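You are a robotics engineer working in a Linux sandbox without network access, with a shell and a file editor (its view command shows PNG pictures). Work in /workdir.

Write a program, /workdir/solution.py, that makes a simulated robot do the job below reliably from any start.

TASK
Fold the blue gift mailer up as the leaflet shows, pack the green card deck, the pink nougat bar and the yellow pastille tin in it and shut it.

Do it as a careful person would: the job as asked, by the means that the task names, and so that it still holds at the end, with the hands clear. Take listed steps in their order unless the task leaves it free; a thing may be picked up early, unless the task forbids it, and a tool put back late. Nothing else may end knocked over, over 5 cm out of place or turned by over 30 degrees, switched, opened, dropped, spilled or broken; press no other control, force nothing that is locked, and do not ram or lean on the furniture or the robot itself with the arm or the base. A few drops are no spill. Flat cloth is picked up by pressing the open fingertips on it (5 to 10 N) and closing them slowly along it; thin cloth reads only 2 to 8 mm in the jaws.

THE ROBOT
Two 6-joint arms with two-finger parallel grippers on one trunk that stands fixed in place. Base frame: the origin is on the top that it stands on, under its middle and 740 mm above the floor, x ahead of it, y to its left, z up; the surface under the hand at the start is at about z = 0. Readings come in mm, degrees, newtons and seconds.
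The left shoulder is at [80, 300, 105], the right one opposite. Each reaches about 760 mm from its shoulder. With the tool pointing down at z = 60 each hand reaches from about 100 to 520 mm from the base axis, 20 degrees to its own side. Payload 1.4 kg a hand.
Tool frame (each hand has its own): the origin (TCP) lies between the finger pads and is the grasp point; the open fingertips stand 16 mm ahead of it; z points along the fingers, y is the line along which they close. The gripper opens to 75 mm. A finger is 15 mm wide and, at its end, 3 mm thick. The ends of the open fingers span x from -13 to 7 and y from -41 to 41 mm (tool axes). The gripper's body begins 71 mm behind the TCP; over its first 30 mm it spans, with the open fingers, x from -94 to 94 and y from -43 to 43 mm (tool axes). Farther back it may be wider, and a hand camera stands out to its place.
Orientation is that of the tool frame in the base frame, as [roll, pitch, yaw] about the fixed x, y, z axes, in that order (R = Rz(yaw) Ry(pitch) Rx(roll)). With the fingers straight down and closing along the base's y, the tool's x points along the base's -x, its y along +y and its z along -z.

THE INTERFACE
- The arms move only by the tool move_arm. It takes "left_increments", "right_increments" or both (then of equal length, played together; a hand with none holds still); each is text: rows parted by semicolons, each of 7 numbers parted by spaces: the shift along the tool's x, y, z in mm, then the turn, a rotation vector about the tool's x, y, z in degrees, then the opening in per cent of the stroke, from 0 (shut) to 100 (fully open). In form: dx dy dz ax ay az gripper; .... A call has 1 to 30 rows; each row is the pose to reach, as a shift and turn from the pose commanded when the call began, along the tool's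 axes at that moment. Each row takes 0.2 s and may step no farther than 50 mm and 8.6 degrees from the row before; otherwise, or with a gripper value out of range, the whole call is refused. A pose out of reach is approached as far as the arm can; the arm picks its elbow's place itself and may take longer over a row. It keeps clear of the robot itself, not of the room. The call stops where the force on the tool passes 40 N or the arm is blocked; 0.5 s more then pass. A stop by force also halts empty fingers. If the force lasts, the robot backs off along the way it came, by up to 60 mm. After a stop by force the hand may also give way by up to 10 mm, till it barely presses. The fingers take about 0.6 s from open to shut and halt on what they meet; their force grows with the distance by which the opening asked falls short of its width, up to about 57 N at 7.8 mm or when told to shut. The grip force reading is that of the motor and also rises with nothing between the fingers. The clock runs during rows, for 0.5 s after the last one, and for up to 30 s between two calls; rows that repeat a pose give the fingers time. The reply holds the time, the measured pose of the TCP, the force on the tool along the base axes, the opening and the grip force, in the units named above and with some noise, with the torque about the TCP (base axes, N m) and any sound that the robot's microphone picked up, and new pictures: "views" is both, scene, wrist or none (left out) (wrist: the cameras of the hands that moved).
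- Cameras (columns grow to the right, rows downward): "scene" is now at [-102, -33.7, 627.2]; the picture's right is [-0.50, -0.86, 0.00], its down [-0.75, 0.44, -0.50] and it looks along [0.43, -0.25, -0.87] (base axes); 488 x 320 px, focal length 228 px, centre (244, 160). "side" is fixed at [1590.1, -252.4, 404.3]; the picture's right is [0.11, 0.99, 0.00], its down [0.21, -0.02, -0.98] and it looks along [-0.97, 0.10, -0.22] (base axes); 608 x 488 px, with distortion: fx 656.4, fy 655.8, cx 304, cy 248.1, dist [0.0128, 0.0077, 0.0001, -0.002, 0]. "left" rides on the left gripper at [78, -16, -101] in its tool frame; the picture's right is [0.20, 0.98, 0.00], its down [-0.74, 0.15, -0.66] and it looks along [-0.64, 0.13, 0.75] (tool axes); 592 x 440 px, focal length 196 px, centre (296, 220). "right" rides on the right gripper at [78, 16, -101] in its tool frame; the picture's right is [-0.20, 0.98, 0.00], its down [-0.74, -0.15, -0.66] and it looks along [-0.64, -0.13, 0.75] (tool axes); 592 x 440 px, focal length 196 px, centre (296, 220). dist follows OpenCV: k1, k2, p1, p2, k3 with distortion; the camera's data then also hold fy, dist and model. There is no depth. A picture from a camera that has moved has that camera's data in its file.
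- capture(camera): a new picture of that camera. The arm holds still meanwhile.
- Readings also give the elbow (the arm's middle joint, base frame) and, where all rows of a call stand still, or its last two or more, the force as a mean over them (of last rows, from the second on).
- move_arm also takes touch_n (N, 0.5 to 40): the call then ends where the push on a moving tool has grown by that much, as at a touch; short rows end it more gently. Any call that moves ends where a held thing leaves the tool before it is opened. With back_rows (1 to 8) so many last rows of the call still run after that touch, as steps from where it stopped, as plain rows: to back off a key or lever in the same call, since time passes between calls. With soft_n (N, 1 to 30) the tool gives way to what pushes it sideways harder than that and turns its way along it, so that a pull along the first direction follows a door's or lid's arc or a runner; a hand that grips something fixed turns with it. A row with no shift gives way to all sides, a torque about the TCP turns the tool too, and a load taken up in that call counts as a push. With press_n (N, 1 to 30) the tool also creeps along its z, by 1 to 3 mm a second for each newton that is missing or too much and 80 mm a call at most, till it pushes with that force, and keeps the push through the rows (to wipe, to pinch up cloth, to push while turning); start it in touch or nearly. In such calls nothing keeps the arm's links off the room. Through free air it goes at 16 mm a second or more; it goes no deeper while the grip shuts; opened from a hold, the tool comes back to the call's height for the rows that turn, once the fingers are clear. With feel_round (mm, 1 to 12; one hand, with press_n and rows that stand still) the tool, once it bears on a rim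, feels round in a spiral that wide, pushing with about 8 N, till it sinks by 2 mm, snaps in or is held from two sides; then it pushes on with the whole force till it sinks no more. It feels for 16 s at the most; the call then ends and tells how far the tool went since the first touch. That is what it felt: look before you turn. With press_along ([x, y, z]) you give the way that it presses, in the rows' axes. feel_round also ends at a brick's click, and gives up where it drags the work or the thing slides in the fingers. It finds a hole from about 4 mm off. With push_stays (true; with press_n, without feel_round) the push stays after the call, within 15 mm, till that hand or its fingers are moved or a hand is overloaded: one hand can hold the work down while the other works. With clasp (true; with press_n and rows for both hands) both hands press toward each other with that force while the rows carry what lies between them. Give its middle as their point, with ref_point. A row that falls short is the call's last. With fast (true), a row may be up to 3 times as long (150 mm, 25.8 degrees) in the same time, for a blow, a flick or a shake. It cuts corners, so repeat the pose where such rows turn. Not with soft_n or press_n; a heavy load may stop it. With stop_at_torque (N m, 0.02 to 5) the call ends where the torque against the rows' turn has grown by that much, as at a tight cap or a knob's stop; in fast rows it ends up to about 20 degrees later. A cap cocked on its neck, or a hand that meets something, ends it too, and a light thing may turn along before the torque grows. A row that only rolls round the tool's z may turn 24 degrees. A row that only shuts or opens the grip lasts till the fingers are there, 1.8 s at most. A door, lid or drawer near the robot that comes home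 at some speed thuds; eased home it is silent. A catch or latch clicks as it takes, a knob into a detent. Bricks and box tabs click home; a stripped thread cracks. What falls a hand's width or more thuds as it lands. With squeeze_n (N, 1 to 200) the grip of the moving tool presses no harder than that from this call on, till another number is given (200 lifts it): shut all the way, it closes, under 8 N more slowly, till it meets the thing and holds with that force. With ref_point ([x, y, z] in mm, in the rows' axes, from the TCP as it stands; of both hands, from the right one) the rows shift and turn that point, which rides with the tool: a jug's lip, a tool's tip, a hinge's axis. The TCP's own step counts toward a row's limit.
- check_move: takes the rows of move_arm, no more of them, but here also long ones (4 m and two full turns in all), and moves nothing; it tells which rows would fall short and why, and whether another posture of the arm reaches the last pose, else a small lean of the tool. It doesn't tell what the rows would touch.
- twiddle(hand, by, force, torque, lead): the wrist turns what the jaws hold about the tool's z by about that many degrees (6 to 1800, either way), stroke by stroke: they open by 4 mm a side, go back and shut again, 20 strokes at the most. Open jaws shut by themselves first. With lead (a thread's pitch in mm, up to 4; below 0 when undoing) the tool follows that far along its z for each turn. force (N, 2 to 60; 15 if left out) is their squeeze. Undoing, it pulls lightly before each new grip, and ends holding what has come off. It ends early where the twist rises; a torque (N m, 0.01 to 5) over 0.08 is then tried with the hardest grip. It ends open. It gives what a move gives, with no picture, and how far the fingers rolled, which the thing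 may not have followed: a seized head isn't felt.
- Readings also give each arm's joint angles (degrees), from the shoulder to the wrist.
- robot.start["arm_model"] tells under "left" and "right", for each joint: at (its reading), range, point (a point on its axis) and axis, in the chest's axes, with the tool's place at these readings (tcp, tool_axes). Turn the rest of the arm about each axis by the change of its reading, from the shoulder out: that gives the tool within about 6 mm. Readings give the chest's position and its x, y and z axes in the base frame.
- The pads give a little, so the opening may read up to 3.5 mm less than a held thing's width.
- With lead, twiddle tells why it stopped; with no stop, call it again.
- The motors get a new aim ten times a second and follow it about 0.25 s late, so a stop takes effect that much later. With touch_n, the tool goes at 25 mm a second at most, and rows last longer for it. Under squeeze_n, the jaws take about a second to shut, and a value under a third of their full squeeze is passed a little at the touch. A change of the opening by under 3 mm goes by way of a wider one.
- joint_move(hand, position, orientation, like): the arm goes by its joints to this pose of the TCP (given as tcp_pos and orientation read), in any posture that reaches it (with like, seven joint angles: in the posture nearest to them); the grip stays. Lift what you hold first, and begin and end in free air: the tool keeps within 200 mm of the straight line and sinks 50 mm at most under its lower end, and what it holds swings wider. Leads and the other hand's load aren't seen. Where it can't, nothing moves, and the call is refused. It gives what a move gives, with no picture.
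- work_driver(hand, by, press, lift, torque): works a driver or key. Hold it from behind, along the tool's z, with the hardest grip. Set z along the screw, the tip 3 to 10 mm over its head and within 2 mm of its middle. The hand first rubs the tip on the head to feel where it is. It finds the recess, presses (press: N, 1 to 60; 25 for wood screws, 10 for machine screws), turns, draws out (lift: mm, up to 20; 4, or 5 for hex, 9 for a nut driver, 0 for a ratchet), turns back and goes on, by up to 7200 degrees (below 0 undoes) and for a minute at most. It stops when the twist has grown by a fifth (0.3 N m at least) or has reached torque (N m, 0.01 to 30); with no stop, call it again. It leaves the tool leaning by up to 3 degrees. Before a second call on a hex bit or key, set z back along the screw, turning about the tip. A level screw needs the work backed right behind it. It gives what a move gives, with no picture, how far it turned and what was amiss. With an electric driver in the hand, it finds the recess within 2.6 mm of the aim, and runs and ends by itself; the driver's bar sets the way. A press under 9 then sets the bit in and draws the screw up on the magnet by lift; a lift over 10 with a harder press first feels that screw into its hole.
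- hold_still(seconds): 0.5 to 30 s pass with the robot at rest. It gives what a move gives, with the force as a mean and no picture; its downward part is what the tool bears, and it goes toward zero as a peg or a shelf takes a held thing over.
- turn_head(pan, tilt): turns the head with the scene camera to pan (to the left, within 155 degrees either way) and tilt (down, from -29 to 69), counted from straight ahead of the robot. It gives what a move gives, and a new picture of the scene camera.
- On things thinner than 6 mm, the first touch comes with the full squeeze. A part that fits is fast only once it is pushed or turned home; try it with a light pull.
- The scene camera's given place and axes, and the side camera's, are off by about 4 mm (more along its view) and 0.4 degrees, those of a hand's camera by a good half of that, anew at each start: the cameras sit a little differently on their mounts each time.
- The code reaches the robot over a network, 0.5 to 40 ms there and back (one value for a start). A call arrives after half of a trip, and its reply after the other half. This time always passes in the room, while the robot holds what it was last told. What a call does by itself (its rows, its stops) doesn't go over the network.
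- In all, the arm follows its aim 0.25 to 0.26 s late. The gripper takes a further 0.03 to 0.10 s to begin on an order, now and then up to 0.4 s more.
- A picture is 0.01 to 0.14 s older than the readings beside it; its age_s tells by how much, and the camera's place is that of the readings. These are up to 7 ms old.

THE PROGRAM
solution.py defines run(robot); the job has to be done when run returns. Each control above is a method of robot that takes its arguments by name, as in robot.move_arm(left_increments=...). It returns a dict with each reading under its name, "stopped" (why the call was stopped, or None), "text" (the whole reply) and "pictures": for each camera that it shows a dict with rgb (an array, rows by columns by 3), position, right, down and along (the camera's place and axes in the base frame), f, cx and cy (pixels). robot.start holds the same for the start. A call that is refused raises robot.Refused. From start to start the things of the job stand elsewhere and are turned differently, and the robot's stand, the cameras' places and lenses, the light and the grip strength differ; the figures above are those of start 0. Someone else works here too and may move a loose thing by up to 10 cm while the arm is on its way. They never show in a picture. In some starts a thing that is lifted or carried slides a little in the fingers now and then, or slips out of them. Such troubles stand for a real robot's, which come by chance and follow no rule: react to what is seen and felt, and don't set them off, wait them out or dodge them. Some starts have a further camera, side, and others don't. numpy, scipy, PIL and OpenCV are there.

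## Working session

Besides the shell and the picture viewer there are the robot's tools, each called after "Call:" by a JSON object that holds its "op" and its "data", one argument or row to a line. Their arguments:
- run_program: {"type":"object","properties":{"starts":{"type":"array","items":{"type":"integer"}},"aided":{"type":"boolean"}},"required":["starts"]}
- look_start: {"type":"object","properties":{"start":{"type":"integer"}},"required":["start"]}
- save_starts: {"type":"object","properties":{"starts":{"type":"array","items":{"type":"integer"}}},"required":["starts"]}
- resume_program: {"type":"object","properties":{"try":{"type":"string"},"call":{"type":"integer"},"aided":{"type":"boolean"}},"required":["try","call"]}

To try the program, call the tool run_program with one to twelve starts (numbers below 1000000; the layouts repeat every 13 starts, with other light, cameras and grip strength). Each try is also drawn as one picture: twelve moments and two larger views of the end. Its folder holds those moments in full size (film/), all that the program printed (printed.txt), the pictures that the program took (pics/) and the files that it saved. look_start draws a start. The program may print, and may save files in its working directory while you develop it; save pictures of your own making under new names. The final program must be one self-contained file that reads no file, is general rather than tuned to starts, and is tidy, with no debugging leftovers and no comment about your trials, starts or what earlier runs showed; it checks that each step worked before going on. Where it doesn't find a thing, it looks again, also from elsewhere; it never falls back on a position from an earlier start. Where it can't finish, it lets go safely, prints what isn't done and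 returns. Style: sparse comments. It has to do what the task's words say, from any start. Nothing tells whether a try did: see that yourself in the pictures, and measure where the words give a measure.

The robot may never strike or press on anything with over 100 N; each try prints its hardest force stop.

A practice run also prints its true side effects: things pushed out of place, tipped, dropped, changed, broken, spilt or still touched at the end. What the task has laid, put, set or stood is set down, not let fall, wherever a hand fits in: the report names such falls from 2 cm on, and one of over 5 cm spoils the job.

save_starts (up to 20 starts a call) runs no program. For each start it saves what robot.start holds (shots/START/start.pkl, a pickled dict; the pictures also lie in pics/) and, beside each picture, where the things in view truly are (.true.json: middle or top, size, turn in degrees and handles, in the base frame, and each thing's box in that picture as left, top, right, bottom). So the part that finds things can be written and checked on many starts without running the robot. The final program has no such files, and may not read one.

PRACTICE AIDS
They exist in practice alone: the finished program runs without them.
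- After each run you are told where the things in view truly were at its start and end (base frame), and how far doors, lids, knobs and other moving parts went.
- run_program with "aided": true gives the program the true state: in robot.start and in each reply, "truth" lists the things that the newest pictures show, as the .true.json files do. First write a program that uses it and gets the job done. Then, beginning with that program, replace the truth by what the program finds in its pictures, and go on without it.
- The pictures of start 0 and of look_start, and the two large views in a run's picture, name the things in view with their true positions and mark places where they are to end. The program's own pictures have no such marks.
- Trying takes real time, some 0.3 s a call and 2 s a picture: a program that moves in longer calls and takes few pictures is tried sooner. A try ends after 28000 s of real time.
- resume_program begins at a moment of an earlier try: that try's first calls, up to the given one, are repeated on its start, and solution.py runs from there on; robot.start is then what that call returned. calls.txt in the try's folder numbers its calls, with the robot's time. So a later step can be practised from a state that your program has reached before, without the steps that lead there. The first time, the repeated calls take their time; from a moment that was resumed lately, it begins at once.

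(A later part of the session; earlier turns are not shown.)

View /workdir/tmp/a.png

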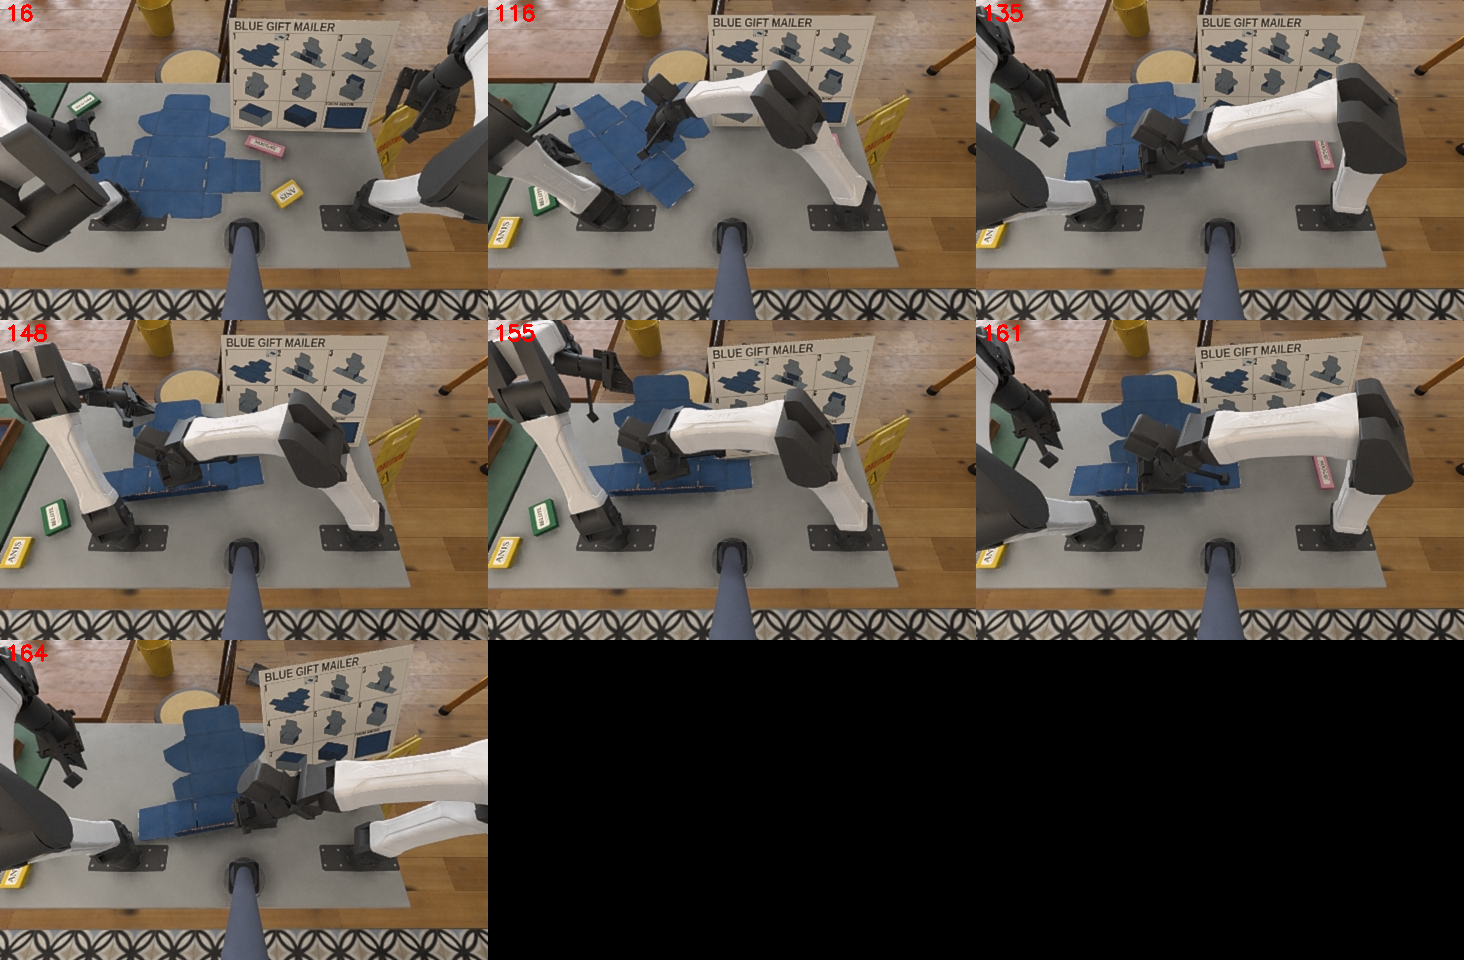

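```bash
cd /workdir && for s in 76 69; do awk '/^== 3/{f=1} f{print} /pin_down/{if(f)exit}' runs/084_start$s/out.txt | awk '/^ *fit/{l=$0;next} {if(l)print l; l=""; print}' | sed -E 's/ +/ /g' | cut -c1-170; done; grep -n "def find_leaflet" -A42 src/b_see.py; grep -n "^LEAFLET" src/*.py
```

```text
== 3 fold the back wall up
near [200. 42. 0. -82.] 3s ease 14
m 158 t359 l d[ 0 -1 1] F[ 0 -1 0] o0.0 | 241 187 2 -87 0
> bring right [200. 42. 0. -82.] call 158 t359
 m 159 t363 r d[-2 -1 0] F[-1 -2 -1] o34.0 | 241 187 2 -87 0
 fit 161 rs 0.87 box [244.2 187.5 -87.2] err [ 3.2 0.5 -0.2] z2 t0 F 76/76 B 40/45 L 8/1 lw -6/0 rw -0/-3
 m 162 t368 r d[-1 0 0] F[0 0 0] o2.5 | 240 189 2 -86 0 ro0
 m 163 t371 r d[-1 5 2] F[-1 2 1] o2.5 | 197 50 4 -79 2 B42 rbe2
 fit 165 sr 0.67 box [198.7 49.5 -80.3] err [ 1.7 -0.5 -1.3] z4 t2 F 76/74 B 40/42 L 8/1 lw -6/0 rw -1/-3
m 166 t376 r d[-1 0 0] F[-1 1 -2] o33.5 | 197 49 2 -79 0
m 167 t380 r d[-1 0 0] F[-1 -1 0] o51.5 | 197 49 2 -79 0
m 168 t380 r d[-2 0 2] F[0 0 3] o51.5 | 197 50 2 -78 0
m 169 t381 r d[-2 1 3] F[2 0 8] o51.5 | 198 51 2 -78 0
m 170 t382 r d[-2 1 5] F[ 2 2 15] o51.5 | 198 51 2 -78 0
m 171 t383 r d[-5 1 4] F[ 0 1 12] o51.5 | 198 51 2 -78 0
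m 172 t384 r d[-5 -1 4] F[-2 0 6] o51.5 | 198 51 2 -78 0
m 173 t386 l d[-1 2 0] F[-1 0 1] o0.0 | 198 51 2 -78 0
fit 176 slr 0.80 box [198.7 48.6 -78.5] err [ 0.7 -2.4 -0.5] z2 t0 F 76/74 B 40/42 L 7/0 lw -6/0 rw -3/-3
m 177 t388 l d[0 1 0] F[1 1 0] o0.0 | 198 51 2 -78 0 B46
m 178 t395 l d[ 4 -3 3] F[ 1 -2 2] o0.0 | 175 42 2 -72 0 B122 L4
m 179 t402 l d[ 1 0 -1] F[-1 0 1] o0.0 | 175 42 2 -72 0 B81 lw2
m 180 t404 l d[ 0 0 -1] F[-2 -1 0] o0.0 | 175 42 2 -72 0 B64 L1
m 181 t406 r d[0 1 0] F[ 1 1 -1] o51.5 | 175 42 2 -72 0
> gauge back (0,100) scene left right call 181 t406
 fit 184 slr 0.95 box [176.7 42.4 -71.9] err [1.7 0.4 0.1] z2 t0 F 76/74 B 64/64 rw -4/-3
< gauge 64.3
== done 3 call 184 t406 cpu10
== 4 fold the left ears in
> fold_ears left call 184 t406
 > fold_ear left back call 184 t406
 near [229. -57. 0. -85.] 0s ease 21
 m 185 t410 l d[ 1 -1 0] F[ 1 0 -2] o0.0 | 175 42 2 -72 0
 > bring right [229. -57. 0. -85.] call 185 t410
 m 186 t415 r d[ 1 -1 -1] F[0 1 1] o34.3 | 175 42 2 -72 0
 fit 187 r 0.98 box [176.8 40.9 -73.4] err [ 1.8 -1.1 -1.4] z2 t0 F 76/74 B 64/64 rw -4/-3
 m 188 t418 r d[ 1 0 -1] F[0 0 0] o2.6 | 175 42 2 -72 0
 m 189 t421 r d[1 1 0] F[-1 1 0] o2.6 | 229 -52 3 -83 1
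 fit 191 sr 0.89 box [232.3 -53. -84.9] err [ 3.3 -1. -1.9] z3 t1 F 76/74 B 64/62 rw -3/-3
 m 192 t424 l d[-2 -1 0] F[0 1 1] o0.0 | 229 -52 3 -83 1
 fit 194 ls 0.86 box [237.7 -54. -82.2] err [ 8.7 -2. 0.8] z3 t1 F 76/75 B 64/62 rw -2/-3
 m 195 t432 l d[-2 2 -2] F[-1 2 1] o0.0 | 231 -57 2 -84 0 B56 lbe161
 m 196 t435 l d[-2 2 -2] F[-1 2 1] o0.0 | 231 -57 2 -84 0
 m 197 t438 l d[ 0 -1 0] F[ 0 -1 0] o0.0 | 231 -56 2 -84 0 lbe92
 > gauge left back ear (0,110) left scene call 197 t438
 fit 199 ls 0.88 box [237. -54.7 -83.1] err [6. 1.3 0.9] z2 t0 F 76/75 B 58/56 lbe 88/92 rw -5/-3
 < gauge 88.5
 > fold_ear left front call 199 t438
 near [230. -40. 0. -88.] 0s ease 17
 m 200 t441 l d[ 2 -2 0] F[-1 0 -2] o0.0 | 231 -56 2 -84 0
 > bring right [230. -40. 0. -88.] call 200 t441
 m 201 t444 r d[ 0 -1 0] F[ 1 -2 0] o2.6 | 222 -41 2 -89 0
 fit 203 sr 0.73 box [226. -42.4 -88.8] err [ 5. -1.4 0.2] z2 t0 F 76/75 B 58/57 lbe 94/92 lw -2/1 rw -5/-3
 m 204 t451 l d[1 2 3] F[ 0 -1 2] o0.0 | 221 -41 2 -89 0
 fit 205 l 0.94 box [225.6 -40.6 -88.2] err [4.6 0.4 0.8] z2 t0 F 76/75 B 58/57 lbe 95/92 rw -5/-3
 m 206 t458 l d[ 2 7 -1] F[1 2 1] o0.0 | 222 -42 2 -89 0 lfe159
 m 207 t458 l d[ 2 7 -1] F[1 1 0] o0.0 | 222 -42 2 -89 0
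 m 208 t460 l d[ 0 -1 -1] F[ 0 -1 -1] o0.0 | 222 -42 2 -89 0 lfe90
 > gauge left front ear (0,110) left scene call 208 t460
 fit 210 ls 0.87 box [227. -40.6 -88.2] err [5. 1.4 0.8] z2 t0 F 77/75 B 58/57 lfe 92/90 lbe 95/92 lw -3/1 rw -5/-3
 < gauge 92.0
 m 211 t463 r d[-1 0 -1] F[ 0 0 -1] o33.6 | 222 -42 2 -89 0
== done 4 call 211 t463 cpu6
== 5 fold the right ears in
> fold_ears right call 211 t463
 > fold_ear right back call 211 t463
 near [ 200. 66. 0. -101.] 20s ease 4
 near [ 203. 108. 0. -108.] 1s ease 16
 m 212 t488 r d[1 1 1] F[-1 0 0] o33.6 | 222 -42 2 -89 0
 > bring left [ 203. 108. 0. -108.] call 212 t488
 m 213 t493 l d[1 0 2] F[0 0 0] o34.0 | 222 -42 2 -89 0
 fit 214 l 0.90 box [228.4 -39.3 -87.5] err [6.4 2.7 1.5] z2 t0 F 77/75 B 57/57 lfe 92/90 lbe 95/92 lw -2/1 rw -5/-3
 m 215 t497 l d[1 0 0] F[-1 0 1] o2.6 | 222 -42 2 -89 0
 m 216 t501 l d[ 1 1 -1] F[0 0 0] o2.6 | 200 105 3 -109 1
 fit 218 sl 0.95 box [ 205.9 107.9 -108.6] err [5.9 2.9 0.4] z3 t1 F 74/74 B 57/57 lfe 93/90 lbe 96/92 lw -4/1 rw -5/-3
 m 219 t505 r d[1 0 2] F[ 0 -1 2] o0.0 | 200 105 3 -109 1
 fit 220 r 0.96 box [ 206.2 106.9 -109.9] err [ 6.2 1.9 -0.9] z3 t1 F 75/74 B 57/57 lfe 93/90 lbe 96/92 lw -4/1 rw -4/-3
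 m 221 t512 r d[-1 -2 0] F[-1 -2 1] o0.0 | 200 110 2 -108 0 B46 rbe157
 m 222 t514 r d[-1 -2 0] F[-1 -1 1] o0.0 | 200 110 2 -108 0
 m 223 t517 r d[-1 0 -1] F[1 0 0] o0.0 | 200 110 2 -108 1 rbe89
 > gauge right back ear (0,110) right scene call 223 t517
 fit 225 rs 0.95 box [ 204.9 108.6 -109.3] err [ 4.9 -1.4 -1.3] z2 t1 F 75/76 B 48/46 lfe 94/90 lbe 96/92 rbe 88/89 rw -6/-3
 < gauge 88.3
 > fold_ear right front call 225 t517
 near [226. 37. 0. -93.] 1s ease 17
 m 226 t521 r d[-1 2 2] F[-1 0 -1] o0.0 | 199 109 2 -109 1 B49
 > bring left [226. 37. 0. -93.] call 226 t521
 m 227 t524 l d[-1 3 -1] F[-1 3 1] o2.6 | 218 37 2 -94 0 B50
 fit 229 sl 0.96 box [221.6 39.6 -93.3] err [3.6 2.6 0.7] z2 t0 F 75/77 B 49/50 lfe 94/90 lbe 95/92 rbe 94/89 rw -5/-3
 m 230 t528 r d[-2 1 1] F[0 0 1] o0.0 | 218 37 2 -94 0
 fit 231 r 0.94 box [220.8 37.5 -94.3] err [ 2.8 0.5 -0.3] z2 t0 F 75/77 B 49/50 lfe 93/90 lbe 95/92 rbe 94/89 rw -5/-3
 m 232 t535 r d[ 2 -5 -2] F[ 1 -2 0] o0.0 | 222 38 2 -93 0 B53 rfe172
 m 233 t536 r d[ 2 -5 -2] F[ 0 -3 0] o0.0 | 222 38 2 -93 0
 m 234 t538 r d[ 1 0 -1] F[ 0 0 -1] o0.0 | 221 38 2 -93 0 rfe99
 > gauge right front ear (0,110) right scene call 234 t538
 fit 236 rs 0.92 box [223.7 37.9 -93.8] err [ 2.7 -0.1 -0.8] z2 t0 F 75/76 B 49/53 lfe 94/90 lbe 95/92 rfe 92/99 rbe 94/89 rw -6/-3
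 < gauge 92.0
 m 237 t540 l d[ 0 -1 0] F[ 0 0 -2] o33.6 | 221 38 2 -93 0
== done 5 call 237 t540 cpu25
== 6 fold the right wall
> raise_side right call 237 t540
 > tip_over right call 237 t540
 m 238 t545 l d[ 1 0 -1] F[-1 0 -1] o33.6 | 221 38 2 -93 0
 near [ 210. 36. 0. -104.] 3s ease 25
 > bring right [ 210. 36. 0. -104.] .. ([ 30. -54. 51. 0.],[ 30. -54. 51. 0.]) call 238 t545
 m 239 t552 r d[-1 -1 1] F[ 0 -1 0] o34.0 | 221 38 2 -93 0
 fit 240 r 0.87 box [222.2 40.1 -94. ] err [ 1.2 2.1 -1. ] z2 t0 F 75/76 B 49/53 lfe 94/90 lbe 95/92 rfe 92/99 rbe 93/89 rw -7/-3
 m 241 t556 r d[0 0 0] F[0 3 2] o2.6 | 221 38 2 -93 0
 m 242 t558 r d[1 0 1] F[ 0 -2 1] o2.5 | 210 34 2 -102 0
 fit 244 sr 0.74 box [ 207.6 32.3 -101.4] err [-2.4 -1.7 0.6] z2 t0 F 75/74 B 49/54 lfe 94/90 lbe 95/92 rfe 92/99 rbe 93/89 rw -7/-3
 m 245 t567 r d[2 1 3] F[1 2 1] o2.5 | 201 -9 79 -103 56 ro56
 m 246 t573 r d[ 1 -1 0] F[-1 -3 0] o2.5 | 207 33 2 -102 0 ro27
 m 247 t575 r d[ 1 0 -1] F[-1 -2 -1] o33.5 | 207 33 2 -102 0
 > gauge right outer (0,60) right scene call 247 t575
 fit 249 rs 0.69 box [ 206.4 32.1 -101.7] err [-0.6 -0.9 0.3] z2 t0 F 75/75 B 49/54 lfe 94/90 lbe 95/92 rfe 92/98 rbe 93/89 rw -8/-3 ro 26/27
 < gauge 25.8
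 near [241. 137. 0. -95.] 29s ease 16
 > bring right [241. 137. 0. -95.] call 249 t575
 m 250 t607 r d[1 1 0] F[0 2 2] o33.5 | 207 33 2 -102 0
 fit 252 rs 0.74 box [ 208.3 33.8 -102.8] err [ 1.3 0.8 -0.8] z2 t0 F 75/75 B 49/54 lfe 94/90 lbe 95/92 rfe 92/98 rbe 94/89 rw -5/-3 ro 26/27
 m 253 t613 r d[1 0 1] F[0 0 1] o2.6 | 207 34 2 -102 0
 m 254 t615 r d[-1 -1 1] F[-1 -2 -1] o2.6 | 236 138 2 -95 0
 fit 256 sr 0.75 box [239.7 136.8 -94.6] err [ 3.7 -1.2 0.4] z2 t0 F 74/74 B 49/54 lfe 95/90 lbe 95/92 rfe 95/98 rbe 95/89 rw -7/-3 ro 25/27
 > brace_walls left call 256 t615
 m 257 t619 r d[0 0 1] F[ 0 -2 0] o2.6 | 238 141 2 -94 0 F89 B55
 m 258 t623 l d[-1 0 1] F[ 1 -1 1] o57.6 | 238 141 2 -94 0
 fit 261 lrs 0.64 box [239.5 140.9 -94. ] err [ 1.5 -0.1 0. ] z2 t0 F 89/89 B 49/55 lfe 94/90 lbe 95/92 rfe 93/98 rbe 92/89 rw 4/-3 ro 26/26
 m 262 t630 l d[11 -4 7] F[3 0 5] o57.8 | 238 141 2 -94 0 B92 L-1 lbe85 lw-1
 m 263 t630 l d[ 13 -10 14] F[2 0 8] o57.8 | 237 141 2 -94 0
 m 264 t631 l d[ 13 -10 15] F[1 0 8] o57.7 | 237 141 2 -94 0
 m 265 t632 l d[ 12 -11 16] F[ 5 1 11] o57.6 | 237 141 2 -94 0
 m 266 t634 r d[ 0 0 -2] F[ 0 0 -1] o33.6 | 237 141 2 -94 0
 fit 269 lrs 0.78 box [239.4 140.3 -93.2] err [ 2.4 -0.7 0.8] z2 t0 F 90/89 B 91/92 lfe 94/91 lbe 95/85 rfe 93/98 rbe 93/89 rw 2/-4 ro 26/26
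 m 270 t636 l d[ 10 -12 17] F[-1 0 10] o66.4 | 237 141 2 -94 0 F86 B87 lfe96
> roll_side right call 270 t636
 m 271 t641 r d[-1 -1 1] F[-1 1 1] o0.0 | 237 141 2 -94 0
 m 272 t642 l d[ 10 -12 17] F[ 4 1 12] o66.1 | 237 141 2 -94 0
 m 273 t644 r d[-1 0 1] F[ 0 -1 2] o0.0 | 237 141 2 -94 0
 m 274 t644 r d[ 0 -1 -1] F[ 0 0 -1] o0.0 | 237 141 2 -94 0 ro31
 m 275 t645 r d[-1 -1 0] F[ 0 -1 0] o0.0 | 237 141 2 -94 0 ro38 rt2 ri2
 m 276 t646 r d[-1 -1 0] F[ 0 0 -3] o0.0 | 237 141 2 -94 0 ro45
 m 277 t647 r d[-1 -2 0] F[ 0 -1 -1] o20.9 | 237 141 2 -94 0 lfe98 ro55 rt4
 m 278 t648 r d[-2 -1 -2] F[ 2 -1 1] o45.4 | 237 141 2 -94 0 ro65 ri4
 m 279 t649 r d[ 0 -1 -1] F[ 0 -2 1] o70.5 | 237 141 2 -94 0 lbe87 ro76
 m 280 t650 r d[ 0 0 -1] F[1 0 0] o70.5 | 237 141 2 -94 0 ro86
 m 281 t651 r d[ 0 -2 -3] F[ 0 -3 2] o70.5 | 237 141 3 -94 1 lfe100 lbe89 ro90 rt22 ri13
 m 282 t652 r d[ 0 -1 -1] F[-1 -4 -1] o70.4 | 237 141 3 -94 1 rt36
 m 283 t654 r d[ 1 -1 -1] F[ 0 -3 1] o70.5 | 237 141 2 -94 1 rt52
 m 284 t655 r d[1 0 1] F[-1 -4 1] o69.6 | 237 142 2 -94 0 rbe91 rt64 ri11
 m 285 t657 l d[1 0 1] F[ 0 -1 0] o66.4 | 237 142 2 -94 0 F76 B81 lfe90 lbe84
> lock_side right call 285 t657
 m 286 t660 l d[-1 0 1] F[1 0 0] o34.4 | 237 142 2 -94 0
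 fit 287 l 0.81 box [242.1 143.1 -93.2] err [5.1 1.1 0.8] z2 t0 F 83/76 B 80/81 lfe 94/90 lbe 95/84 rfe 93/98 rbe 93/91 rw 1/-4 ro 90/90 rt 64/63 ri 11/11
 m 288 t664 l d[0 0 0] F[0 1 2] o2.6 | 237 143 2 -94 0 F82
 m 289 t668 r d[-1 2 0] F[-1 -3 0] o20.2 | 239 143 2 -93 0 rfe89 rbe89 rt68 ri101
 m 290 t669 l d[1 1 1] F[-2 0 6] o2.6 | 240 144 2 -93 0 F90 ri111
 m 291 t671 r d[-1 -2 0] F[ 0 0 -1] o8.9 | 240 144 2 -93 0
 m 292 t672 r d[0 0 0] F[1 2 0] o13.3 | 240 144 2 -93 0 rt63 ri113
 > seat_tabs right call 292 t672
 m 293 t673 r d[ 1 -1 1] F[ 0 -1 1] o13.2 | 240 144 2 -93 0
 m 294 t674 r d[3 3 4] F[-1 0 5] o13.2 | 240 144 2 -93 0
 m 295 t675 r d[3 3 5] F[ 0 1 12] o13.3 | 240 144 2 -93 0 rt65
 m 296 t677 r d[3 1 6] F[ 0 -1 11] o8.9 | 240 144 2 -93 0 ri114
 m 297 t679 r d[3 3 5] F[-1 0 8] o12.5 | 240 144 2 -93 0 rt67 ri110
 m 298 t682 r d[10 8 11] F[ 0 -2 19] o8.8 | 240 144 2 -93 0 ri112
 m 299 t687 r d[11 10 11] F[ 1 0 17] o13.2 | 240 144 2 -93 0 rt69 ri107
 m 300 t690 r d[15 11 15] F[-1 -2 24] o8.8 | 240 144 2 -93 0 ri110
 m 301 t691 r d[14 12 15] F[ 2 -1 24] o12.8 | 240 144 2 -93 0 ri107
 m 302 t694 r d[15 12 16] F[ 2 0 26] o8.6 | 239 144 2 -93 0 ri110
 m 303 t695 r d[16 14 16] F[ 2 -1 25] o13.5 | 239 144 2 -93 0
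 m 304 t698 r d[19 14 20] F[ 1 0 33] o8.7 | 239 144 2 -93 0 rt72
 !! 305 heard click, click
 m 305 t699 r d[19 16 19] F[ 3 -1 31] o13.7 | 239 144 2 -93 0 rt80 ri99
 m 306 t701 r d[17 13 20] F[ 4 -1 36] o9.0 | 239 144 2 -93 0 B82 rt82
 m 307 t702 r d[17 15 19] F[ 3 0 35] o13.9 | 239 144 2 -93 0 rt86 ri94
 m 308 t704 r d[4 4 6] F[ 0 1 13] o13.9 | 239 144 2 -93 0
 m 309 t705 l d[1 0 0] F[1 2 2] o2.6 | 239 144 2 -93 0 F84
 m 310 t708 r d[-1 0 -1] F[ 0 -3 -1] o30.1 | 239 144 2 -93 0
 m 311 t710 l d[0 1 0] F[-1 -2 -1] o33.6 | 239 143 2 -93 0
 fit 314 slr 0.81 box [244.1 144.6 -93.8] err [ 5.1 1.6 -0.8] z2 t0 F 84/84 B 83/83 lfe 93/90 lbe 95/84 rfe 93/89 rbe 93/90 rw 1/-4 ro 90/90 rt 90/86 ri 90/93
== done 6 call 314 t710 cpu48
== 7 fold the left wall
> raise_side left call 314 t710
 > tip_over left call 314 t710
 m 315 t713 r d[-2 0 -1] F[ 1 -1 1] o30.1 | 239 143 2 -93 0
 near [252. -27. 0. -95.] 0s ease 34
 > bring left [252. -27. 0. -95.] .. ([ 30. -54. 51. 0.],[ 30. -54. 51. 0.]) call 315 t713
 m 316 t717 l d[-1 1 0] F[1 0 1] o33.6 | 239 143 2 -93 0
 fit 317 l 0.89 box [243.7 143.1 -93.6] err [ 4.7 0.1 -0.6] z2 t0 F 84/84 B 83/83 lfe 93/90 lbe 95/84 rfe 93/89 rbe 93/90 rw 1/-4 ro 90/90 rt 90/86 ri 90/93
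 m 318 t720 l d[1 0 0] F[0 0 0] o2.6 | 239 143 2 -94 0
 m 319 t724 l d[1 1 0] F[-1 4 1] o2.6 | 247 -27 2 -95 0
 fit 321 sl 0.82 box [252.1 -27.5 -95.1] err [ 5.1 -0.5 -0.1] z2 t0 F 84/84 B 83/83 lfe 92/90 lbe 95/84 rfe 93/89 rbe 93/90 rw 1/-4 ro 90/90 rt 90/86 ri 90/93
 m 322 t731 l d[1 0 1] F[1 1 2] o2.6 | 250 14 78 -96 55 lo56
 m 323 t736 l d[0 0 1] F[-1 4 1] o2.6 | 245 -28 2 -96 0 lo27
 m 324 t738 l d[ 0 -1 -2] F[1 0 0] o33.6 | 245 -29 2 -96 0
 > gauge left outer (0,60) left scene call 324 t738
 fit 326 ls 0.86 box [251.2 -29. -95.1] err [ 6.2 -0. 0.9] z2 t0 F 84/84 B 83/83 lfe 92/89 lbe 95/84 lo 28/26 rfe 93/89 rbe 93/90 rw 1/-4 ro 90/90 rt 90/86 ri 90/93
 < gauge 27.7
 near [250. -29. 0. -95.] 0s ease 17
 m 327 t743 l d[-1 1 -1] F[0 0 0] o33.6 | 245 -29 2 -96 0
 > bring right [250. -29. 0. -95.] call 327 t743
 m 328 t748 r d[-1 -1 -2] F[1 0 0] o34.1 | 245 -29 2 -96 0
 fit 330 rs 0.82 box [248.4 -29.2 -95.5] err [ 3.4 -0.2 0.5] z2 t0 F 84/84 B 83/83 lfe 92/89 lbe 95/84 lo 27/26 rfe 94/89 rbe 93/90 rw 1/-4 ro 90/90 rt 90/86 ri 90/93
 m 331 t755 r d[0 0 0] F[0 0 0] o2.6 | 246 -29 2 -95 0
 m 332 t757 r d[-1 0 -1] F[ 0 -1 -1] o2.6 | 248 -28 2 -94 0
 fit 334 sr 0.84 box [251.1 -28.5 -94.8] err [ 3.1 -0.5 -0.8] z2 t0 F 84/84 B 83/83 lfe 92/89 lbe 95/84 lo 27/26 rfe 93/89 rbe 93/90 rw 1/-4 ro 90/90 rt 90/86 ri 90/93
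> roll_side left call 334 t757
 m 335 t761 l d[0 0 0] F[0 0 2] o0.0 | 248 -28 2 -94 0
 m 336 t763 l d[0 1 0] F[2 2 0] o0.0 | 248 -28 2 -94 0
 m 337 t764 l d[ 1 1 -2] F[ 0 1 -2] o0.0 | 248 -28 2 -94 0 lo30
 m 338 t764 l d[ 0 1 -1] F[ 1 0 -2] o0.0 | 248 -28 2 -94 0 lo37 lt2 li2
 m 339 t765 l d[ 0 1 -1] F[ 2 2 -1] o0.0 | 248 -28 2 -94 0 lo46
 m 340 t766 l d[ 0 2 -2] F[1 1 0] o22.0 | 248 -28 2 -94 0 lo55 lt4 li3
 m 341 t767 l d[ 0 1 -1] F[1 2 0] o46.9 | 248 -28 2 -94 0 lo66
 m 342 t768 l d[ 0 -1 2] F[2 1 0] o71.6 | 248 -28 2 -94 0 lbe87 lo77
 m 343 t769 l d[0 0 1] F[1 2 0] o71.6 | 248 -28 2 -94 0 lbe89 lo87
 m 344 t770 l d[ 1 1 -1] F[1 3 1] o71.6 | 248 -29 2 -94 0 lfe95 lbe94 lo91 lt21 li13
 m 345 t772 l d[2 0 1] F[ 0 2 -2] o71.6 | 248 -29 2 -94 0 lfe99 lbe97 lt34
 m 346 t773 l d[2 0 1] F[ 0 2 -1] o71.6 | 248 -29 2 -94 0 lt48
 m 347 t774 l d[ 2 -1 2] F[1 2 2] o68.6 | 248 -29 2 -95 0 lt62
> lock_side left call 347 t774
 m 348 t778 l d[ 1 -8 1] F[-1 -2 -1] o27.8 | 250 -28 2 -95 0 lfe90 lbe90 lt89 li72
 m 349 t779 r d[ 0 -1 0] F[-2 -1 0] o2.6 | 251 -29 2 -95 0 F90 lt72 li100
 m 350 t781 l d[ 3 -1 2] F[-2 2 0] o8.6 | 251 -30 2 -95 0 lt69 li111
 m 351 t783 l d[ 3 -1 2] F[-1 1 -1] o13.7 | 251 -30 2 -95 0 li108
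 > seat_tabs left call 351 t783
 m 352 t783 l d[1 0 0] F[-1 1 -1] o13.6 | 251 -30 2 -95 0
 m 353 t784 l d[ 3 -5 3] F[ 0 -1 1] o13.7 | 251 -29 2 -95 0
 m 354 t785 l d[ 2 -5 4] F[ 0 0 10] o13.7 | 251 -29 2 -94 0
 m 355 t788 l d[ 3 -5 6] F[-1 2 11] o9.0 | 251 -30 2 -94 0 li110
 m 356 t790 l d[ 4 -8 8] F[-1 2 0] o14.1 | 251 -30 2 -94 0 li106
 m 357 t794 l d[ 20 -15 13] F[-1 0 15] o9.0 | 251 -30 2 -95 0 lt73
< truncated lines 232-432 >
...2 -91 0
== done 4 call 187 t429 cpu14
== 5 fold the right ears in
> fold_ears right call 187 t429
 > fold_ear right back call 187 t429
 near [ 212. 50. 0. -104.] 20s ease -10
 near [ 202. 103. 0. -107.] 0s ease 15
 m 188 t453 r d[ 0 -2 -1] F[-1 0 -1] o33.8 | 221 -49 2 -91 0
 > bring left [ 202. 103. 0. -107.] call 188 t453
 m 189 t458 l d[-1 -1 0] F[-1 0 0] o33.9 | 221 -49 2 -91 0
 fit 190 l 0.96 box [226.3 -43.7 -91.3] err [ 5.3 5.3 -0.3] z2 t0 F 78/76 B 59/59 lfe 108/97 lbe 93/91
 m 191 t462 l d[ 1 -2 1] F[0 1 0] o2.7 | 221 -49 2 -91 0
 m 192 t466 l d[ 0 -2 0] F[ 1 0 -1] o2.6 | 196 98 3 -107 1
 fit 194 sl 0.98 box [ 202.7 101.1 -106.6] err [6.7 3.1 0.4] z3 t1 F 78/76 B 59/59 lfe 107/97 lbe 93/91
 m 195 t470 r d[ 0 -1 0] F[ 2 1 -1] o0.0 | 196 98 3 -107 1
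 fit 196 r 0.99 box [ 203.1 101.6 -107. ] err [ 7.1 3.6 -0. ] z3 t1 F 78/76 B 58/59 lfe 104/97 lbe 93/91
 m 197 t477 r d[ 0 -3 -3] F[-1 -2 0] o0.0 | 195 103 2 -105 0 B48 L0 rbe161
 m 198 t479 r d[ 0 -3 -3] F[-2 -2 0] o0.0 | 195 103 2 -105 0
 m 199 t482 r d[ 0 0 -2] F[ 1 -1 -1] o0.0 | 195 102 2 -106 0 rbe92
 > gauge right back ear (0,110) right scene call 199 t482
 fit 201 rs 0.96 box [ 202. 104.4 -106.2] err [ 7. 2.4 -0.2] z2 t0 F 78/78 B 51/48 lfe 104/97 lbe 93/91 rbe 92/92 rw -4/-1
 < gauge 92.4
 > fold_ear right front call 201 t482
 near [208. 33. 0. -97.] 4s ease 16
 m 202 t488 r d[ 1 1 -2] F[0 1 0] o0.0 | 195 102 2 -106 0 B51
 > bring left [208. 33. 0. -97.] call 202 t488
 m 203 t491 l d[0 0 0] F[1 1 0] o2.7 | 202 29 2 -97 0 B53
 fit 205 sl 0.79 box [206.4 32.9 -97.7] err [ 4.4 3.9 -0.7] z2 t0 F 78/78 B 51/53 lfe 104/97 lbe 92/91 rbe 94/92 rw -2/-1
 m 206 t496 r d[ 2 -3 2] F[-1 0 2] o0.0 | 202 29 2 -97 0
 fit 207 r 0.86 box [207.3 32.5 -97.4] err [ 5.3 3.5 -0.4] z2 t0 F 77/78 B 51/53 lfe 103/97 lbe 93/91 rbe 94/92
 m 208 t503 r d[ 2 -8 -1] F[ 2 -3 0] o0.0 | 204 30 2 -97 0 B55 rfe163
 m 209 t504 r d[ 3 -8 -1] F[ 0 -2 -1] o0.0 | 204 30 2 -97 0
 m 210 t506 r d[ 0 -1 -1] F[ 1 0 -1] o0.0 | 204 30 2 -97 0 rfe93
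 > gauge right front ear (0,110) right scene call 210 t506
 fit 212 rs 0.95 box [209.1 33.2 -96.9] err [5.1 3.2 0.1] z2 t0 F 76/77 B 51/55 lfe 103/97 lbe 93/91 rfe 92/93 rbe 94/92
 < gauge 92.0
 m 213 t508 l d[2 0 0] F[-1 -1 -3] o33.6 | 204 30 2 -97 0
== done 5 call 213 t508 cpu27
== 6 fold the right wall
> raise_side right call 213 t508
 > tip_over right call 213 t508
 m 214 t513 l d[1 0 0] F[ 0 -2 0] o33.6 | 204 30 2 -97 0
 near [ 200. 41. 0. -107.] 3s ease 27
 > bring right [ 200. 41. 0. -107.] .. ([ 30. -54. 51. 0.],[ 30. -54. 51. 0.]) call 214 t513
 m 215 t520 r d[ 0 -1 -1] F[ 0 -3 -1] o33.9 | 204 30 2 -97 0
 fit 216 r 0.82 box [206.9 31.9 -95.9] err [2.9 1.9 1.1] z2 t0 F 76/77 B 51/55 lfe 103/97 lbe 92/91 rfe 92/93 rbe 94/92 rw -3/-1
 m 217 t524 r d[ 2 -1 -1] F[0 0 0] o2.6 | 203 31 2 -96 0 F75
 m 218 t526 r d[ 1 -1 1] F[ 0 -4 0] o2.6 | 195 41 2 -106 1
 fit 220 sr 0.81 box [ 197.9 43.3 -105.8] err [2.9 2.3 1.2] z2 t1 F 76/75 B 51/56 lfe 103/97 lbe 93/91 rfe 92/93 rbe 94/92
 m 221 t533 r d[1 0 0] F[-1 1 1] o2.6 | 182 -2 81 -107 56 F77 ro55
 m 222 t538 r d[ 1 -2 0] F[-1 -4 0] o2.6 | 194 40 2 -107 0 F75 ro26
 m 223 t540 r d[ 1 -1 0] F[ 0 -2 -2] o33.6 | 194 40 2 -107 0
 > gauge right outer (0,60) right scene call 223 t540
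 fit 225 rs 0.79 box [ 195.7 41.7 -105.3] err [1.7 1.7 1.7] z2 t0 F 76/75 B 51/56 lfe 103/97 lbe 93/91 rfe 92/92 rbe 94/91 rw -2/-1 ro 26/26
 < gauge 26.2
 near [236. 131. 0. -98.] 31s ease 9
 > bring right [236. 131. 0. -98.] call 225 t540
 m 226 t572 r d[ 1 -1 -1] F[0 1 1] o33.6 | 194 40 2 -107 0
 fit 228 rs 0.75 box [ 199.3 44.7 -107.1] err [ 5.3 4.7 -0.1] z2 t0 F 76/75 B 51/56 lfe 104/97 lbe 93/91 rfe 92/92 rbe 95/91 rw 2/-1 ro 26/26
 m 229 t578 r d[ 0 -1 1] F[0 0 0] o2.7 | 193 41 2 -106 0
 m 230 t580 r d[ 2 -1 1] F[-1 -4 1] o2.7 | 231 129 2 -97 0
 fit 232 sr 0.77 box [236.7 130. -96.9] err [5.7 1. 0.1] z2 t0 F 76/75 B 51/56 lfe 103/97 lbe 93/91 rfe 89/92 rbe 97/91 ro 25/26
 > brace_walls left call 232 t580
 m 233 t584 r d[2 1 2] F[-1 -2 0] o2.7 | 231 131 2 -97 1 F88 B56
 m 234 t589 l d[0 0 0] F[1 1 0] o57.6 | 231 131 2 -97 1
 fit 237 lrs 0.75 box [235.3 131.9 -96.9] err [4.3 0.9 0.1] z2 t1 F 90/88 B 52/56 lfe 103/97 lbe 92/91 rfe 92/92 rbe 94/91 rw 6/-1 ro 26/26
 m 238 t595 l d[11 -7 12] F[ 1 -1 6] o57.8 | 230 130 2 -97 0 B92
 m 239 t596 l d[ 14 -13 19] F[-1 0 15] o57.8 | 230 130 2 -97 0
 m 240 t597 l d[ 13 -13 20] F[ 3 1 15] o57.4 | 231 130 2 -97 0
 m 241 t599 r d[ 1 -1 0] F[-1 -2 -1] o33.8 | 231 130 2 -97 0
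 fit 244 lrs 0.93 box [236.3 132.5 -96.4] err [5.3 2.5 0.6] z2 t0 F 90/89 B 92/92 lfe 103/97 lbe 92/90 rfe 92/92 rbe 95/91 rw 4/-1 ro 26/26
 m 245 t600 l d[ 11 -14 21] F[-1 0 13] o65.4 | 231 130 2 -97 0 F77 B90
> roll_side right call 245 t600
 m 246 t605 r d[0 0 1] F[-2 1 0] o0.0 | 231 130 2 -97 0
 m 247 t606 l d[ 11 -15 21] F[ 0 0 15] o65.4 | 231 130 2 -97 0
 m 248 t607 l d[ 10 -15 22] F[ 2 1 16] o65.4 | 231 130 2 -97 0 lfe98
 m 249 t608 r d[0 1 0] F[-1 1 0] o0.0 | 231 130 2 -97 0
 m 250 t609 r d[-1 -1 -1] F[ 1 0 -1] o0.0 | 231 130 2 -97 0 ro32
 m 251 t610 r d[ 0 0 -2] F[-1 -1 -2] o0.0 | 231 130 2 -97 0 ro39 rt2 ri2
 m 252 t611 r d[ 0 -1 -2] F[ 3 -1 -1] o0.0 | 231 130 2 -97 0 ro45
 m 253 t612 r d[ 0 -1 -1] F[1 0 0] o21.3 | 231 130 2 -97 0 ro55 rt4
 m 254 t613 r d[-1 -1 -1] F[2 0 1] o46.1 | 231 130 2 -97 0 B91 ro65 ri4
 m 255 t614 r d[ 0 -1 0] F[0 0 2] o71.4 | 231 130 2 -97 0 ro76
 m 256 t615 r d[ 0 -1 0] F[-2 -3 1] o71.4 | 231 130 2 -97 0 rw-3 ro86 rt6
 m 257 t616 r d[ 0 -2 -4] F[-2 -5 1] o71.4 | 231 130 2 -97 0 lbe93 ro90 rt22 ri13
 m 258 t617 l d[ 8 -16 22] F[ 4 1 14] o65.3 | 231 130 2 -97 0 lfe102 lbe91
 m 259 t618 r d[ 2 -2 -1] F[ 0 -3 -1] o71.4 | 232 131 2 -96 1 lfe106 rt35
 m 260 t620 r d[ 2 -1 1] F[ 0 -3 0] o71.4 | 232 131 2 -96 0 rt48
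 m 261 t621 r d[ 2 -2 1] F[ 0 -3 0] o68.5 | 232 131 2 -96 0 F72 rfe95 rt61
 m 262 t623 l d[ 1 -1 -1] F[ 0 1 -1] o65.6 | 233 132 2 -96 0 B80 lfe97 lbe86
> lock_side right call 262 t623
 m 263 t626 l d[-1 -1 0] F[0 1 2] o33.6 | 233 132 2 -96 0 ri11
 fit 264 l 0.85 box [239.2 133. -96.6] err [ 6.2 1. -0.6] z2 t0 F 83/70 B 80/80 lfe 103/97 lbe 92/86 rfe 92/95 rbe 95/92 rw 4/-3 ro 90/91 rt 64/62 ri 11/11
 m 265 t629 l d[ 3 -3 2] F[-1 2 3] o2.7 | 237 131 2 -96 0 F81 B76 rfe102 rbe100 ro92 ri10
 m 266 t634 r d[2 7 1] F[1 4 1] o25.6 | 238 130 2 -96 0 rfe92 rbe92 ro90 rt56 ri106
 m 267 t635 l d[ 4 -4 4] F[ 0 2 10] o2.9 | 238 130 2 -96 0 F89 rfe90 rbe89 ri113
 m 268 t637 r d[1 0 1] F[-1 3 2] o13.0 | 238 130 2 -96 0 rt54 ri120
 m 269 t639 r d[1 2 1] F[0 2 0] o18.4 | 238 130 2 -96 0 rt48
 m 270 t641 r d[ 1 -2 1] F[ 0 -1 0] o10.1 | 238 130 2 -96 0 rt54 ri123
 m 271 t642 r d[1 1 1] F[-1 1 1] o15.4 | 238 129 2 -96 0 rt50
 > seat_tabs right call 271 t642
 m 272 t643 r d[ 2 -1 3] F[-2 -2 5] o15.5 | 238 129 2 -96 0
 m 273 t644 r d[7 2 7] F[-1 0 9] o15.4 | 238 129 2 -96 0
 m 274 t645 r d[6 2 8] F[ 0 -1 13] o16.3 | 238 129 2 -96 0 B77
 m 275 t647 r d[5 0 4] F[-1 -1 3] o13.3 | 238 129 2 -96 0
 m 276 t649 r d[5 2 4] F[1 1 6] o18.2 | 238 129 2 -96 0 ri121
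 m 277 t653 r d[13 3 10] F[ 1 1 12] o8.5 | 238 129 2 -96 0 rt57
 m 278 t654 r d[13 5 10] F[ 2 2 14] o13.1 | 238 129 2 -96 0 B79 rt55
 m 279 t658 r d[20 7 16] F[ 1 -2 22] o8.3 | 238 129 2 -96 0 rt58
 m 280 t659 r d[20 7 16] F[ 2 1 20] o12.6 | 238 129 2 -96 0 ri119
 m 281 t662 r d[24 7 18] F[ 2 1 25] o8.5 | 238 129 2 -96 0
 m 282 t664 r d[23 8 17] F[ 4 0 26] o13.0 | 237 129 2 -96 0 rt63 ri113
 m 283 t666 r d[24 8 20] F[ 6 -1 33] o8.6 | 237 129 2 -96 0 ri116
 m 284 t668 r d[24 10 20] F[ 4 2 32] o12.8 | 237 129 2 -96 0 B81 rt66 ri111
 m 285 t670 r d[21 7 21] F[ 2 -1 38] o8.6 | 237 129 2 -96 0 rt68
 m 286 t672 r d[22 8 20] F[ 3 0 37] o12.8 | 237 129 2 -96 0 rt70 ri107
 m 287 t673 r d[4 3 6] F[ 0 -3 8] o13.0 | 237 129 2 -96 0
 m 288 t674 l d[ 3 -5 3] F[1 1 2] o2.7 | 237 129 2 -96 0 F83
 m 289 t678 r d[ 1 -1 -1] F[ 0 -1 0] o29.8 | 235 128 2 -97 0 B66 rbe86 ro59 rt39 ri74
 m 290 t679 l d[0 0 0] F[-1 -2 0] o33.8 | 235 128 2 -97 0 F77
 fit 293 slr 0.78 box [241.2 131.6 -97.3] err [ 6.2 3.6 -0.3] z2 t0 F 84/77 B 65/66 lfe 104/96 lbe 93/86 rfe 92/89 rbe 95/86 rw 2/-3 ro 84/59 rt 45/39 ri 75/74
RETRY ['fold_side:2023'] the tabs of the right wall did not click box [241.2 131.6 -97.3] err [ 6.2 3.6 -0.3] z2 t0 F 84/77 B 65/66 lfe 104/96 lbe 93/86 rfe 92/89 rbe 95/
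> recover call 293 t679
 m 294 t684 l d[ 1 1 -1] F[-1 -1 -1] o48.6 | 235 128 2 -97 0
 m 295 t685 r d[ 0 -1 0] F[-1 0 0] o44.8 | 235 128 2 -97 0
 > measure_afresh (..,..) call 295 t685
 fit 298 slr 0.88 box [241. 131.1 -97.3] err [ 6. 3.1 -0.3] z2 t0 F 74/77 B 65/66 lfe 103/96 lbe 93/86 rfe 92/89 rbe 95/86 rw 2/-3 ro 59/58 rt 45/39 ri 7/74
 m 299 t690 l d[ 1 -1 0] F[-2 -1 -1] o48.6 | 235 128 2 -97 0
 !! 300 stopp stopped in row 11 (right hand): the force on the tool passed its limit at 40 N (the readings are from after the stop); the commanded pose is now the measure
 m 300 t693 r d[115 242 -9] F[-1 0 0] o44.8 | 235 128 2 -97 0
RETRY ['recover:2316', 'withdraw:2311', 'rest:960', 'travel:953'] a move ended early: stopped in row 11 (right hand): the force on the tool passed its limit at 40 N (the 
> recover call 300 t693
 m 301 t694 l d[-3 -1 0] F[-1 0 -1] o63.7 | 235 128 2 -97 0
 m 302 t695 r d[-2 -2 0] F[0 0 1] o59.8 | 235 128 2 -97 0
 > measure_afresh (..,..) call 302 t695
 fit 305 slr 0.96 box [242.1 130.6 -96.9] err [7.1 2.6 0.1] z2 t0 F 68/77 B 65/66 lfe 103/96 lbe 93/86 rfe 92/89 rbe 95/86 rw 2/-3 ro 53/58 rt 45/39 ri 7/74
 m 306 t697 l d[-3 -1 -1] F[ 1 -1 -2] o63.7 | 235 128 2 -97 0
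 m 308 t700 r d[0 0 4] F[ 2 -1 1] o59.8 | 235 128 2 -97 0
 > measure_afresh (..,..) call 309 t701
 fit 312 slr 0.96 box [242. 130.1 -97. ] err [7. 2.1 0. ] z2 t0 F 68/77 B 65/66 lfe 103/96 lbe 93/86 rfe 92/89 rbe 95/86 rw 2/-3 ro 54/58 rt 45/39 ri 7/74
> raise_side right call 312 t701
 near [ 264. 126. 0. -102.] 31s ease 11
 > bring right [ 264. 126. 0. -102.] call 312 t701
 m 313 t738 r d[ 0 -1 1] F[ 0 -1 0] o34.1 | 235 128 2 -97 0 ro52
 fit 314 r 0.85 box [240.9 129.2 -97.7] err [ 5.9 1.2 -0.7] z2 t0 F 69/77 B 65/66 lfe 103/96 lbe 92/86 rfe 92/89 rbe 95/86 rw 2/-3 ro 53/52 rt 46/39 ri 8/74
 m 315 t742 r d[0 0 1] F[0 2 2] o2.7 | 233 129 2 -97 0 F69
 m 316 t744 r d[-1 1 1] F[ 1 -1 0] o2.7 | 254 129 2 -100 0 B62
 fit 318 sr 0.83 box [ 272. 131.1 -101.1] err [18. 1.1 -1.1] z2 t0 F 70/69 B 64/62 lfe 103/96 lbe 93/86 rfe 92/89 rbe 95/86 rw 2/-3 ro 53/52 rt 46/39 ri 7/74
 > brace_walls left call 318 t744
 m 319 t746 r d[4 3 5] F[-2 -2 4] o2.7 | 264 131 6 -101 4 F83
 m 320 t751 l d[-1 0 1] F[2 2 0] o57.8 | 265 131 6 -101 4
 fit 323 lrs 0.59 box [ 276.2 127.9 -100. ] err [11.2 -3.1 1. ] z6 t4 F 90/83 B 63/62 lfe 103/96 lbe 93/86 rfe 92/89 rbe 95/86 rw 2/-3 ro 53/52 rt 46/39 ri 8/74
 m 324 t756 l d[13 -9 15] F[ 0 1 10] o57.8 | 264 130 5 -100 4 B82 lbe92
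 m 325 t757 l d[ 12 -16 24] F[ 0 0 16] o57.4 | 265 130 5 -100 3 B86 lbe94
 m 326 t758 l d[ 11 -16 24] F[ 0 2 14] o57.4 | 265 130 4 -100 3
 m 327 t759 l d[ 10 -16 24] F[ 0 2 15] o57.4 | 266 129 4 -100 2
 m 328 t760 l d[ 9 -16 25] F[ 2 1 15] o57.4 | 266 129 4 -99 2
 m 329 t762 r d[-2 -1 0] F[1 2 1] o33.8 | 273 124 2 -95 0 F77 lbe91
 fit 332 lrs 0.83 box [277.8 127.7 -95.4] err [ 4.8 3.7 -0.4] z2 t0 F 77/77 B 85/86 lfe 103/96 lbe 93/91 rfe 92/89 rbe 95/86 rw 1/-3 ro 53/52 rt 46/40 ri 8/74
RETRY ['fold_side:2019', 'raise_side:1929', 'brace_walls:1874'] the front and back walls do not stand upright box [277.8 127.7 -95.4] err [ 4.8 3.7 -0.4] z2 t0 F 77/77 B 
> recover call 332 t762
 m 333 t766 l d[ 0 -1 0] F[ 0 0 -1] o72.3 | 273 124 2 -95 0 F75 B66 lbe89
 m 334 t767 r d[-1 -1 -1] F[1 1 0] o48.8 | 273 124 2 -95 0
 > measure_afresh (..,..) call 334 t767
 fit 337 slr 0.85 box [279.2 125.1 -95.2] err [ 6.2 1.1 -0.2] z2 t0 F 72/75 B 66/66 lfe 104/97 lbe 93/89 rfe 92/89 rbe 95/86 rw 1/-3 ro 51/52 rt 30/40 ri 5/74
 m 338 t772 l d[ 1 0 -1] F[0 1 0] o72.3 | 273 124 2 -95 0
 m 339 t777 r d[ 0 -1 -1] F[-1 0 -1] o48.8 | 273 124 2 -95 0
 > measure_afresh (..,..) call 339 t777
 fit 342 slr 0.96 box [278.2 126. -95.5] err [ 5.2 2. -0.5] z2 t0 F 64/75 B 65/66 lfe 104/97 lbe 93/89 rfe 92/89 rbe 95/86 rw 1/-3 ro 55/52 rt 30/40 ri 5/74
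FAILED ['run:2429'] Trouble('the front and back walls do not stand upright')
end t776.9 {} box [278.2 126. -95.5] err [ 5.2 2. -0.5] z2 t0 F 64/75 B 65/66 lfe 104/97 lbe 93/89 rfe 92/89 rbe 95/86 rw 1/-3 ro 55/52 rt 30/40 ri 5/74
items ([-26.0, 487.0, 8.0], -179.0, 0) ([-21.0, -114.0, 8.0], -180.0, 0) ([240.0, -336.0, 8.0], -90.0, 0)
405:def find_leaflet(view, panels):
406-    """Pose of the leaflet's face, known by its nine bluish drawings on cream paper, or None."""
407-    warmth = -view.tint / (view.colour[..., 0] + view.colour[..., 2] + 1)
408-    paper = (warmth > 0.02) & (warmth < 0.11) & (view.colour[..., 0] > 80)
409-    ink = (warmth < -0.04) > cv2.dilate(view.card(panels), np.ones((5, 5), np.uint8))
410-    drawings = cuboid((-134, 0, 134), (-104, -14, 70), (0,))
411-    between = cuboid((-198, -67, 67, 198), (-142, -58, 26, 108), (0,))
412-    around = np.vstack([cuboid((-222, 222), (-120, 0, 120), (0,)), cuboid((-170, 0, 170), (-164, 164), (0,))])
413-    place = apply(view.pose, 700 * Z) * [1, 1, 0]
414-    for span, step, blur in (((500, 600, 180), (16, 16, 6), 3), ((24, 24, 6), (3, 3, 1), 2)):
415-        xs, ys, yaws = (np.arange(p - r, p + r, d) for p, r, d in zip(place, span, step))
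416-        origins = cuboid(xs, ys, (0,))[:, None]
417-
418-        def share(mask, spots):
419-            mask = cv2.GaussianBlur(np.float32(mask > view.hidden), (0, 0), blur)
420-            return np.array([sample(mask, view.project(origins + apply(turn(yaw * Z) @ LEAFLET_FACE, spots))).mean(1)
421-                             for yaw in yaws])
422-
423-        scores = share(ink, drawings) * (share(paper, between) - 0.7 * share(paper, around))
424-        i, j = np.unravel_index(scores.argmax(), scores.shape)
425-        place = np.r_[origins[j, 0, :2], yaws[i]]
426-    return planar(*place) @ LEAFLET_FACE if scores.max() > 0.1 else None
427-
428-
429-def find_table(views, panels):
430-    """Map of how far each cell lies inside the table's plain grey top."""
431-    top = np.zeros(GRID.shape[:2], bool)
432-    for view in views:
433-        colours, seen = view.colours_at(GRID, view.colour)
434-        smooth = ndimage.morphological_gradient(np.log(colours.mean(2) + 5), 3) < 0.12
435-        top |= ndimage.binary_opening(seen & smooth & (np.ptp(colours, axis=2) < 0.08 * colours.max(2)), np.ones((5, 5)))
436-    card = sample(views[0].card(panels), views[0].project(GRID)) > 0
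437-    labels, _ = ndimage.label(top | ndimage.binary_dilation(card, iterations=6))
438-    top &= np.isin(labels, labels[card | (norm(GRID, axis=2) < 150)])
439-    hull = cv2.convexHull(np.argwhere(top | card)[:, ::-1].astype(np.int32))
440-    return CELL * ndimage.distance_transform_edt(cv2.fillConvexPoly(np.zeros(labels.shape, np.uint8), hull, 1))
src/b_see.py:401:LEAFLET_HALF = np.array([210.0, 152, 6])
src/b_see.py:402:LEAFLET_FACE = turn(55 * X) @ shift(y=LEAFLET_HALF[1])
```

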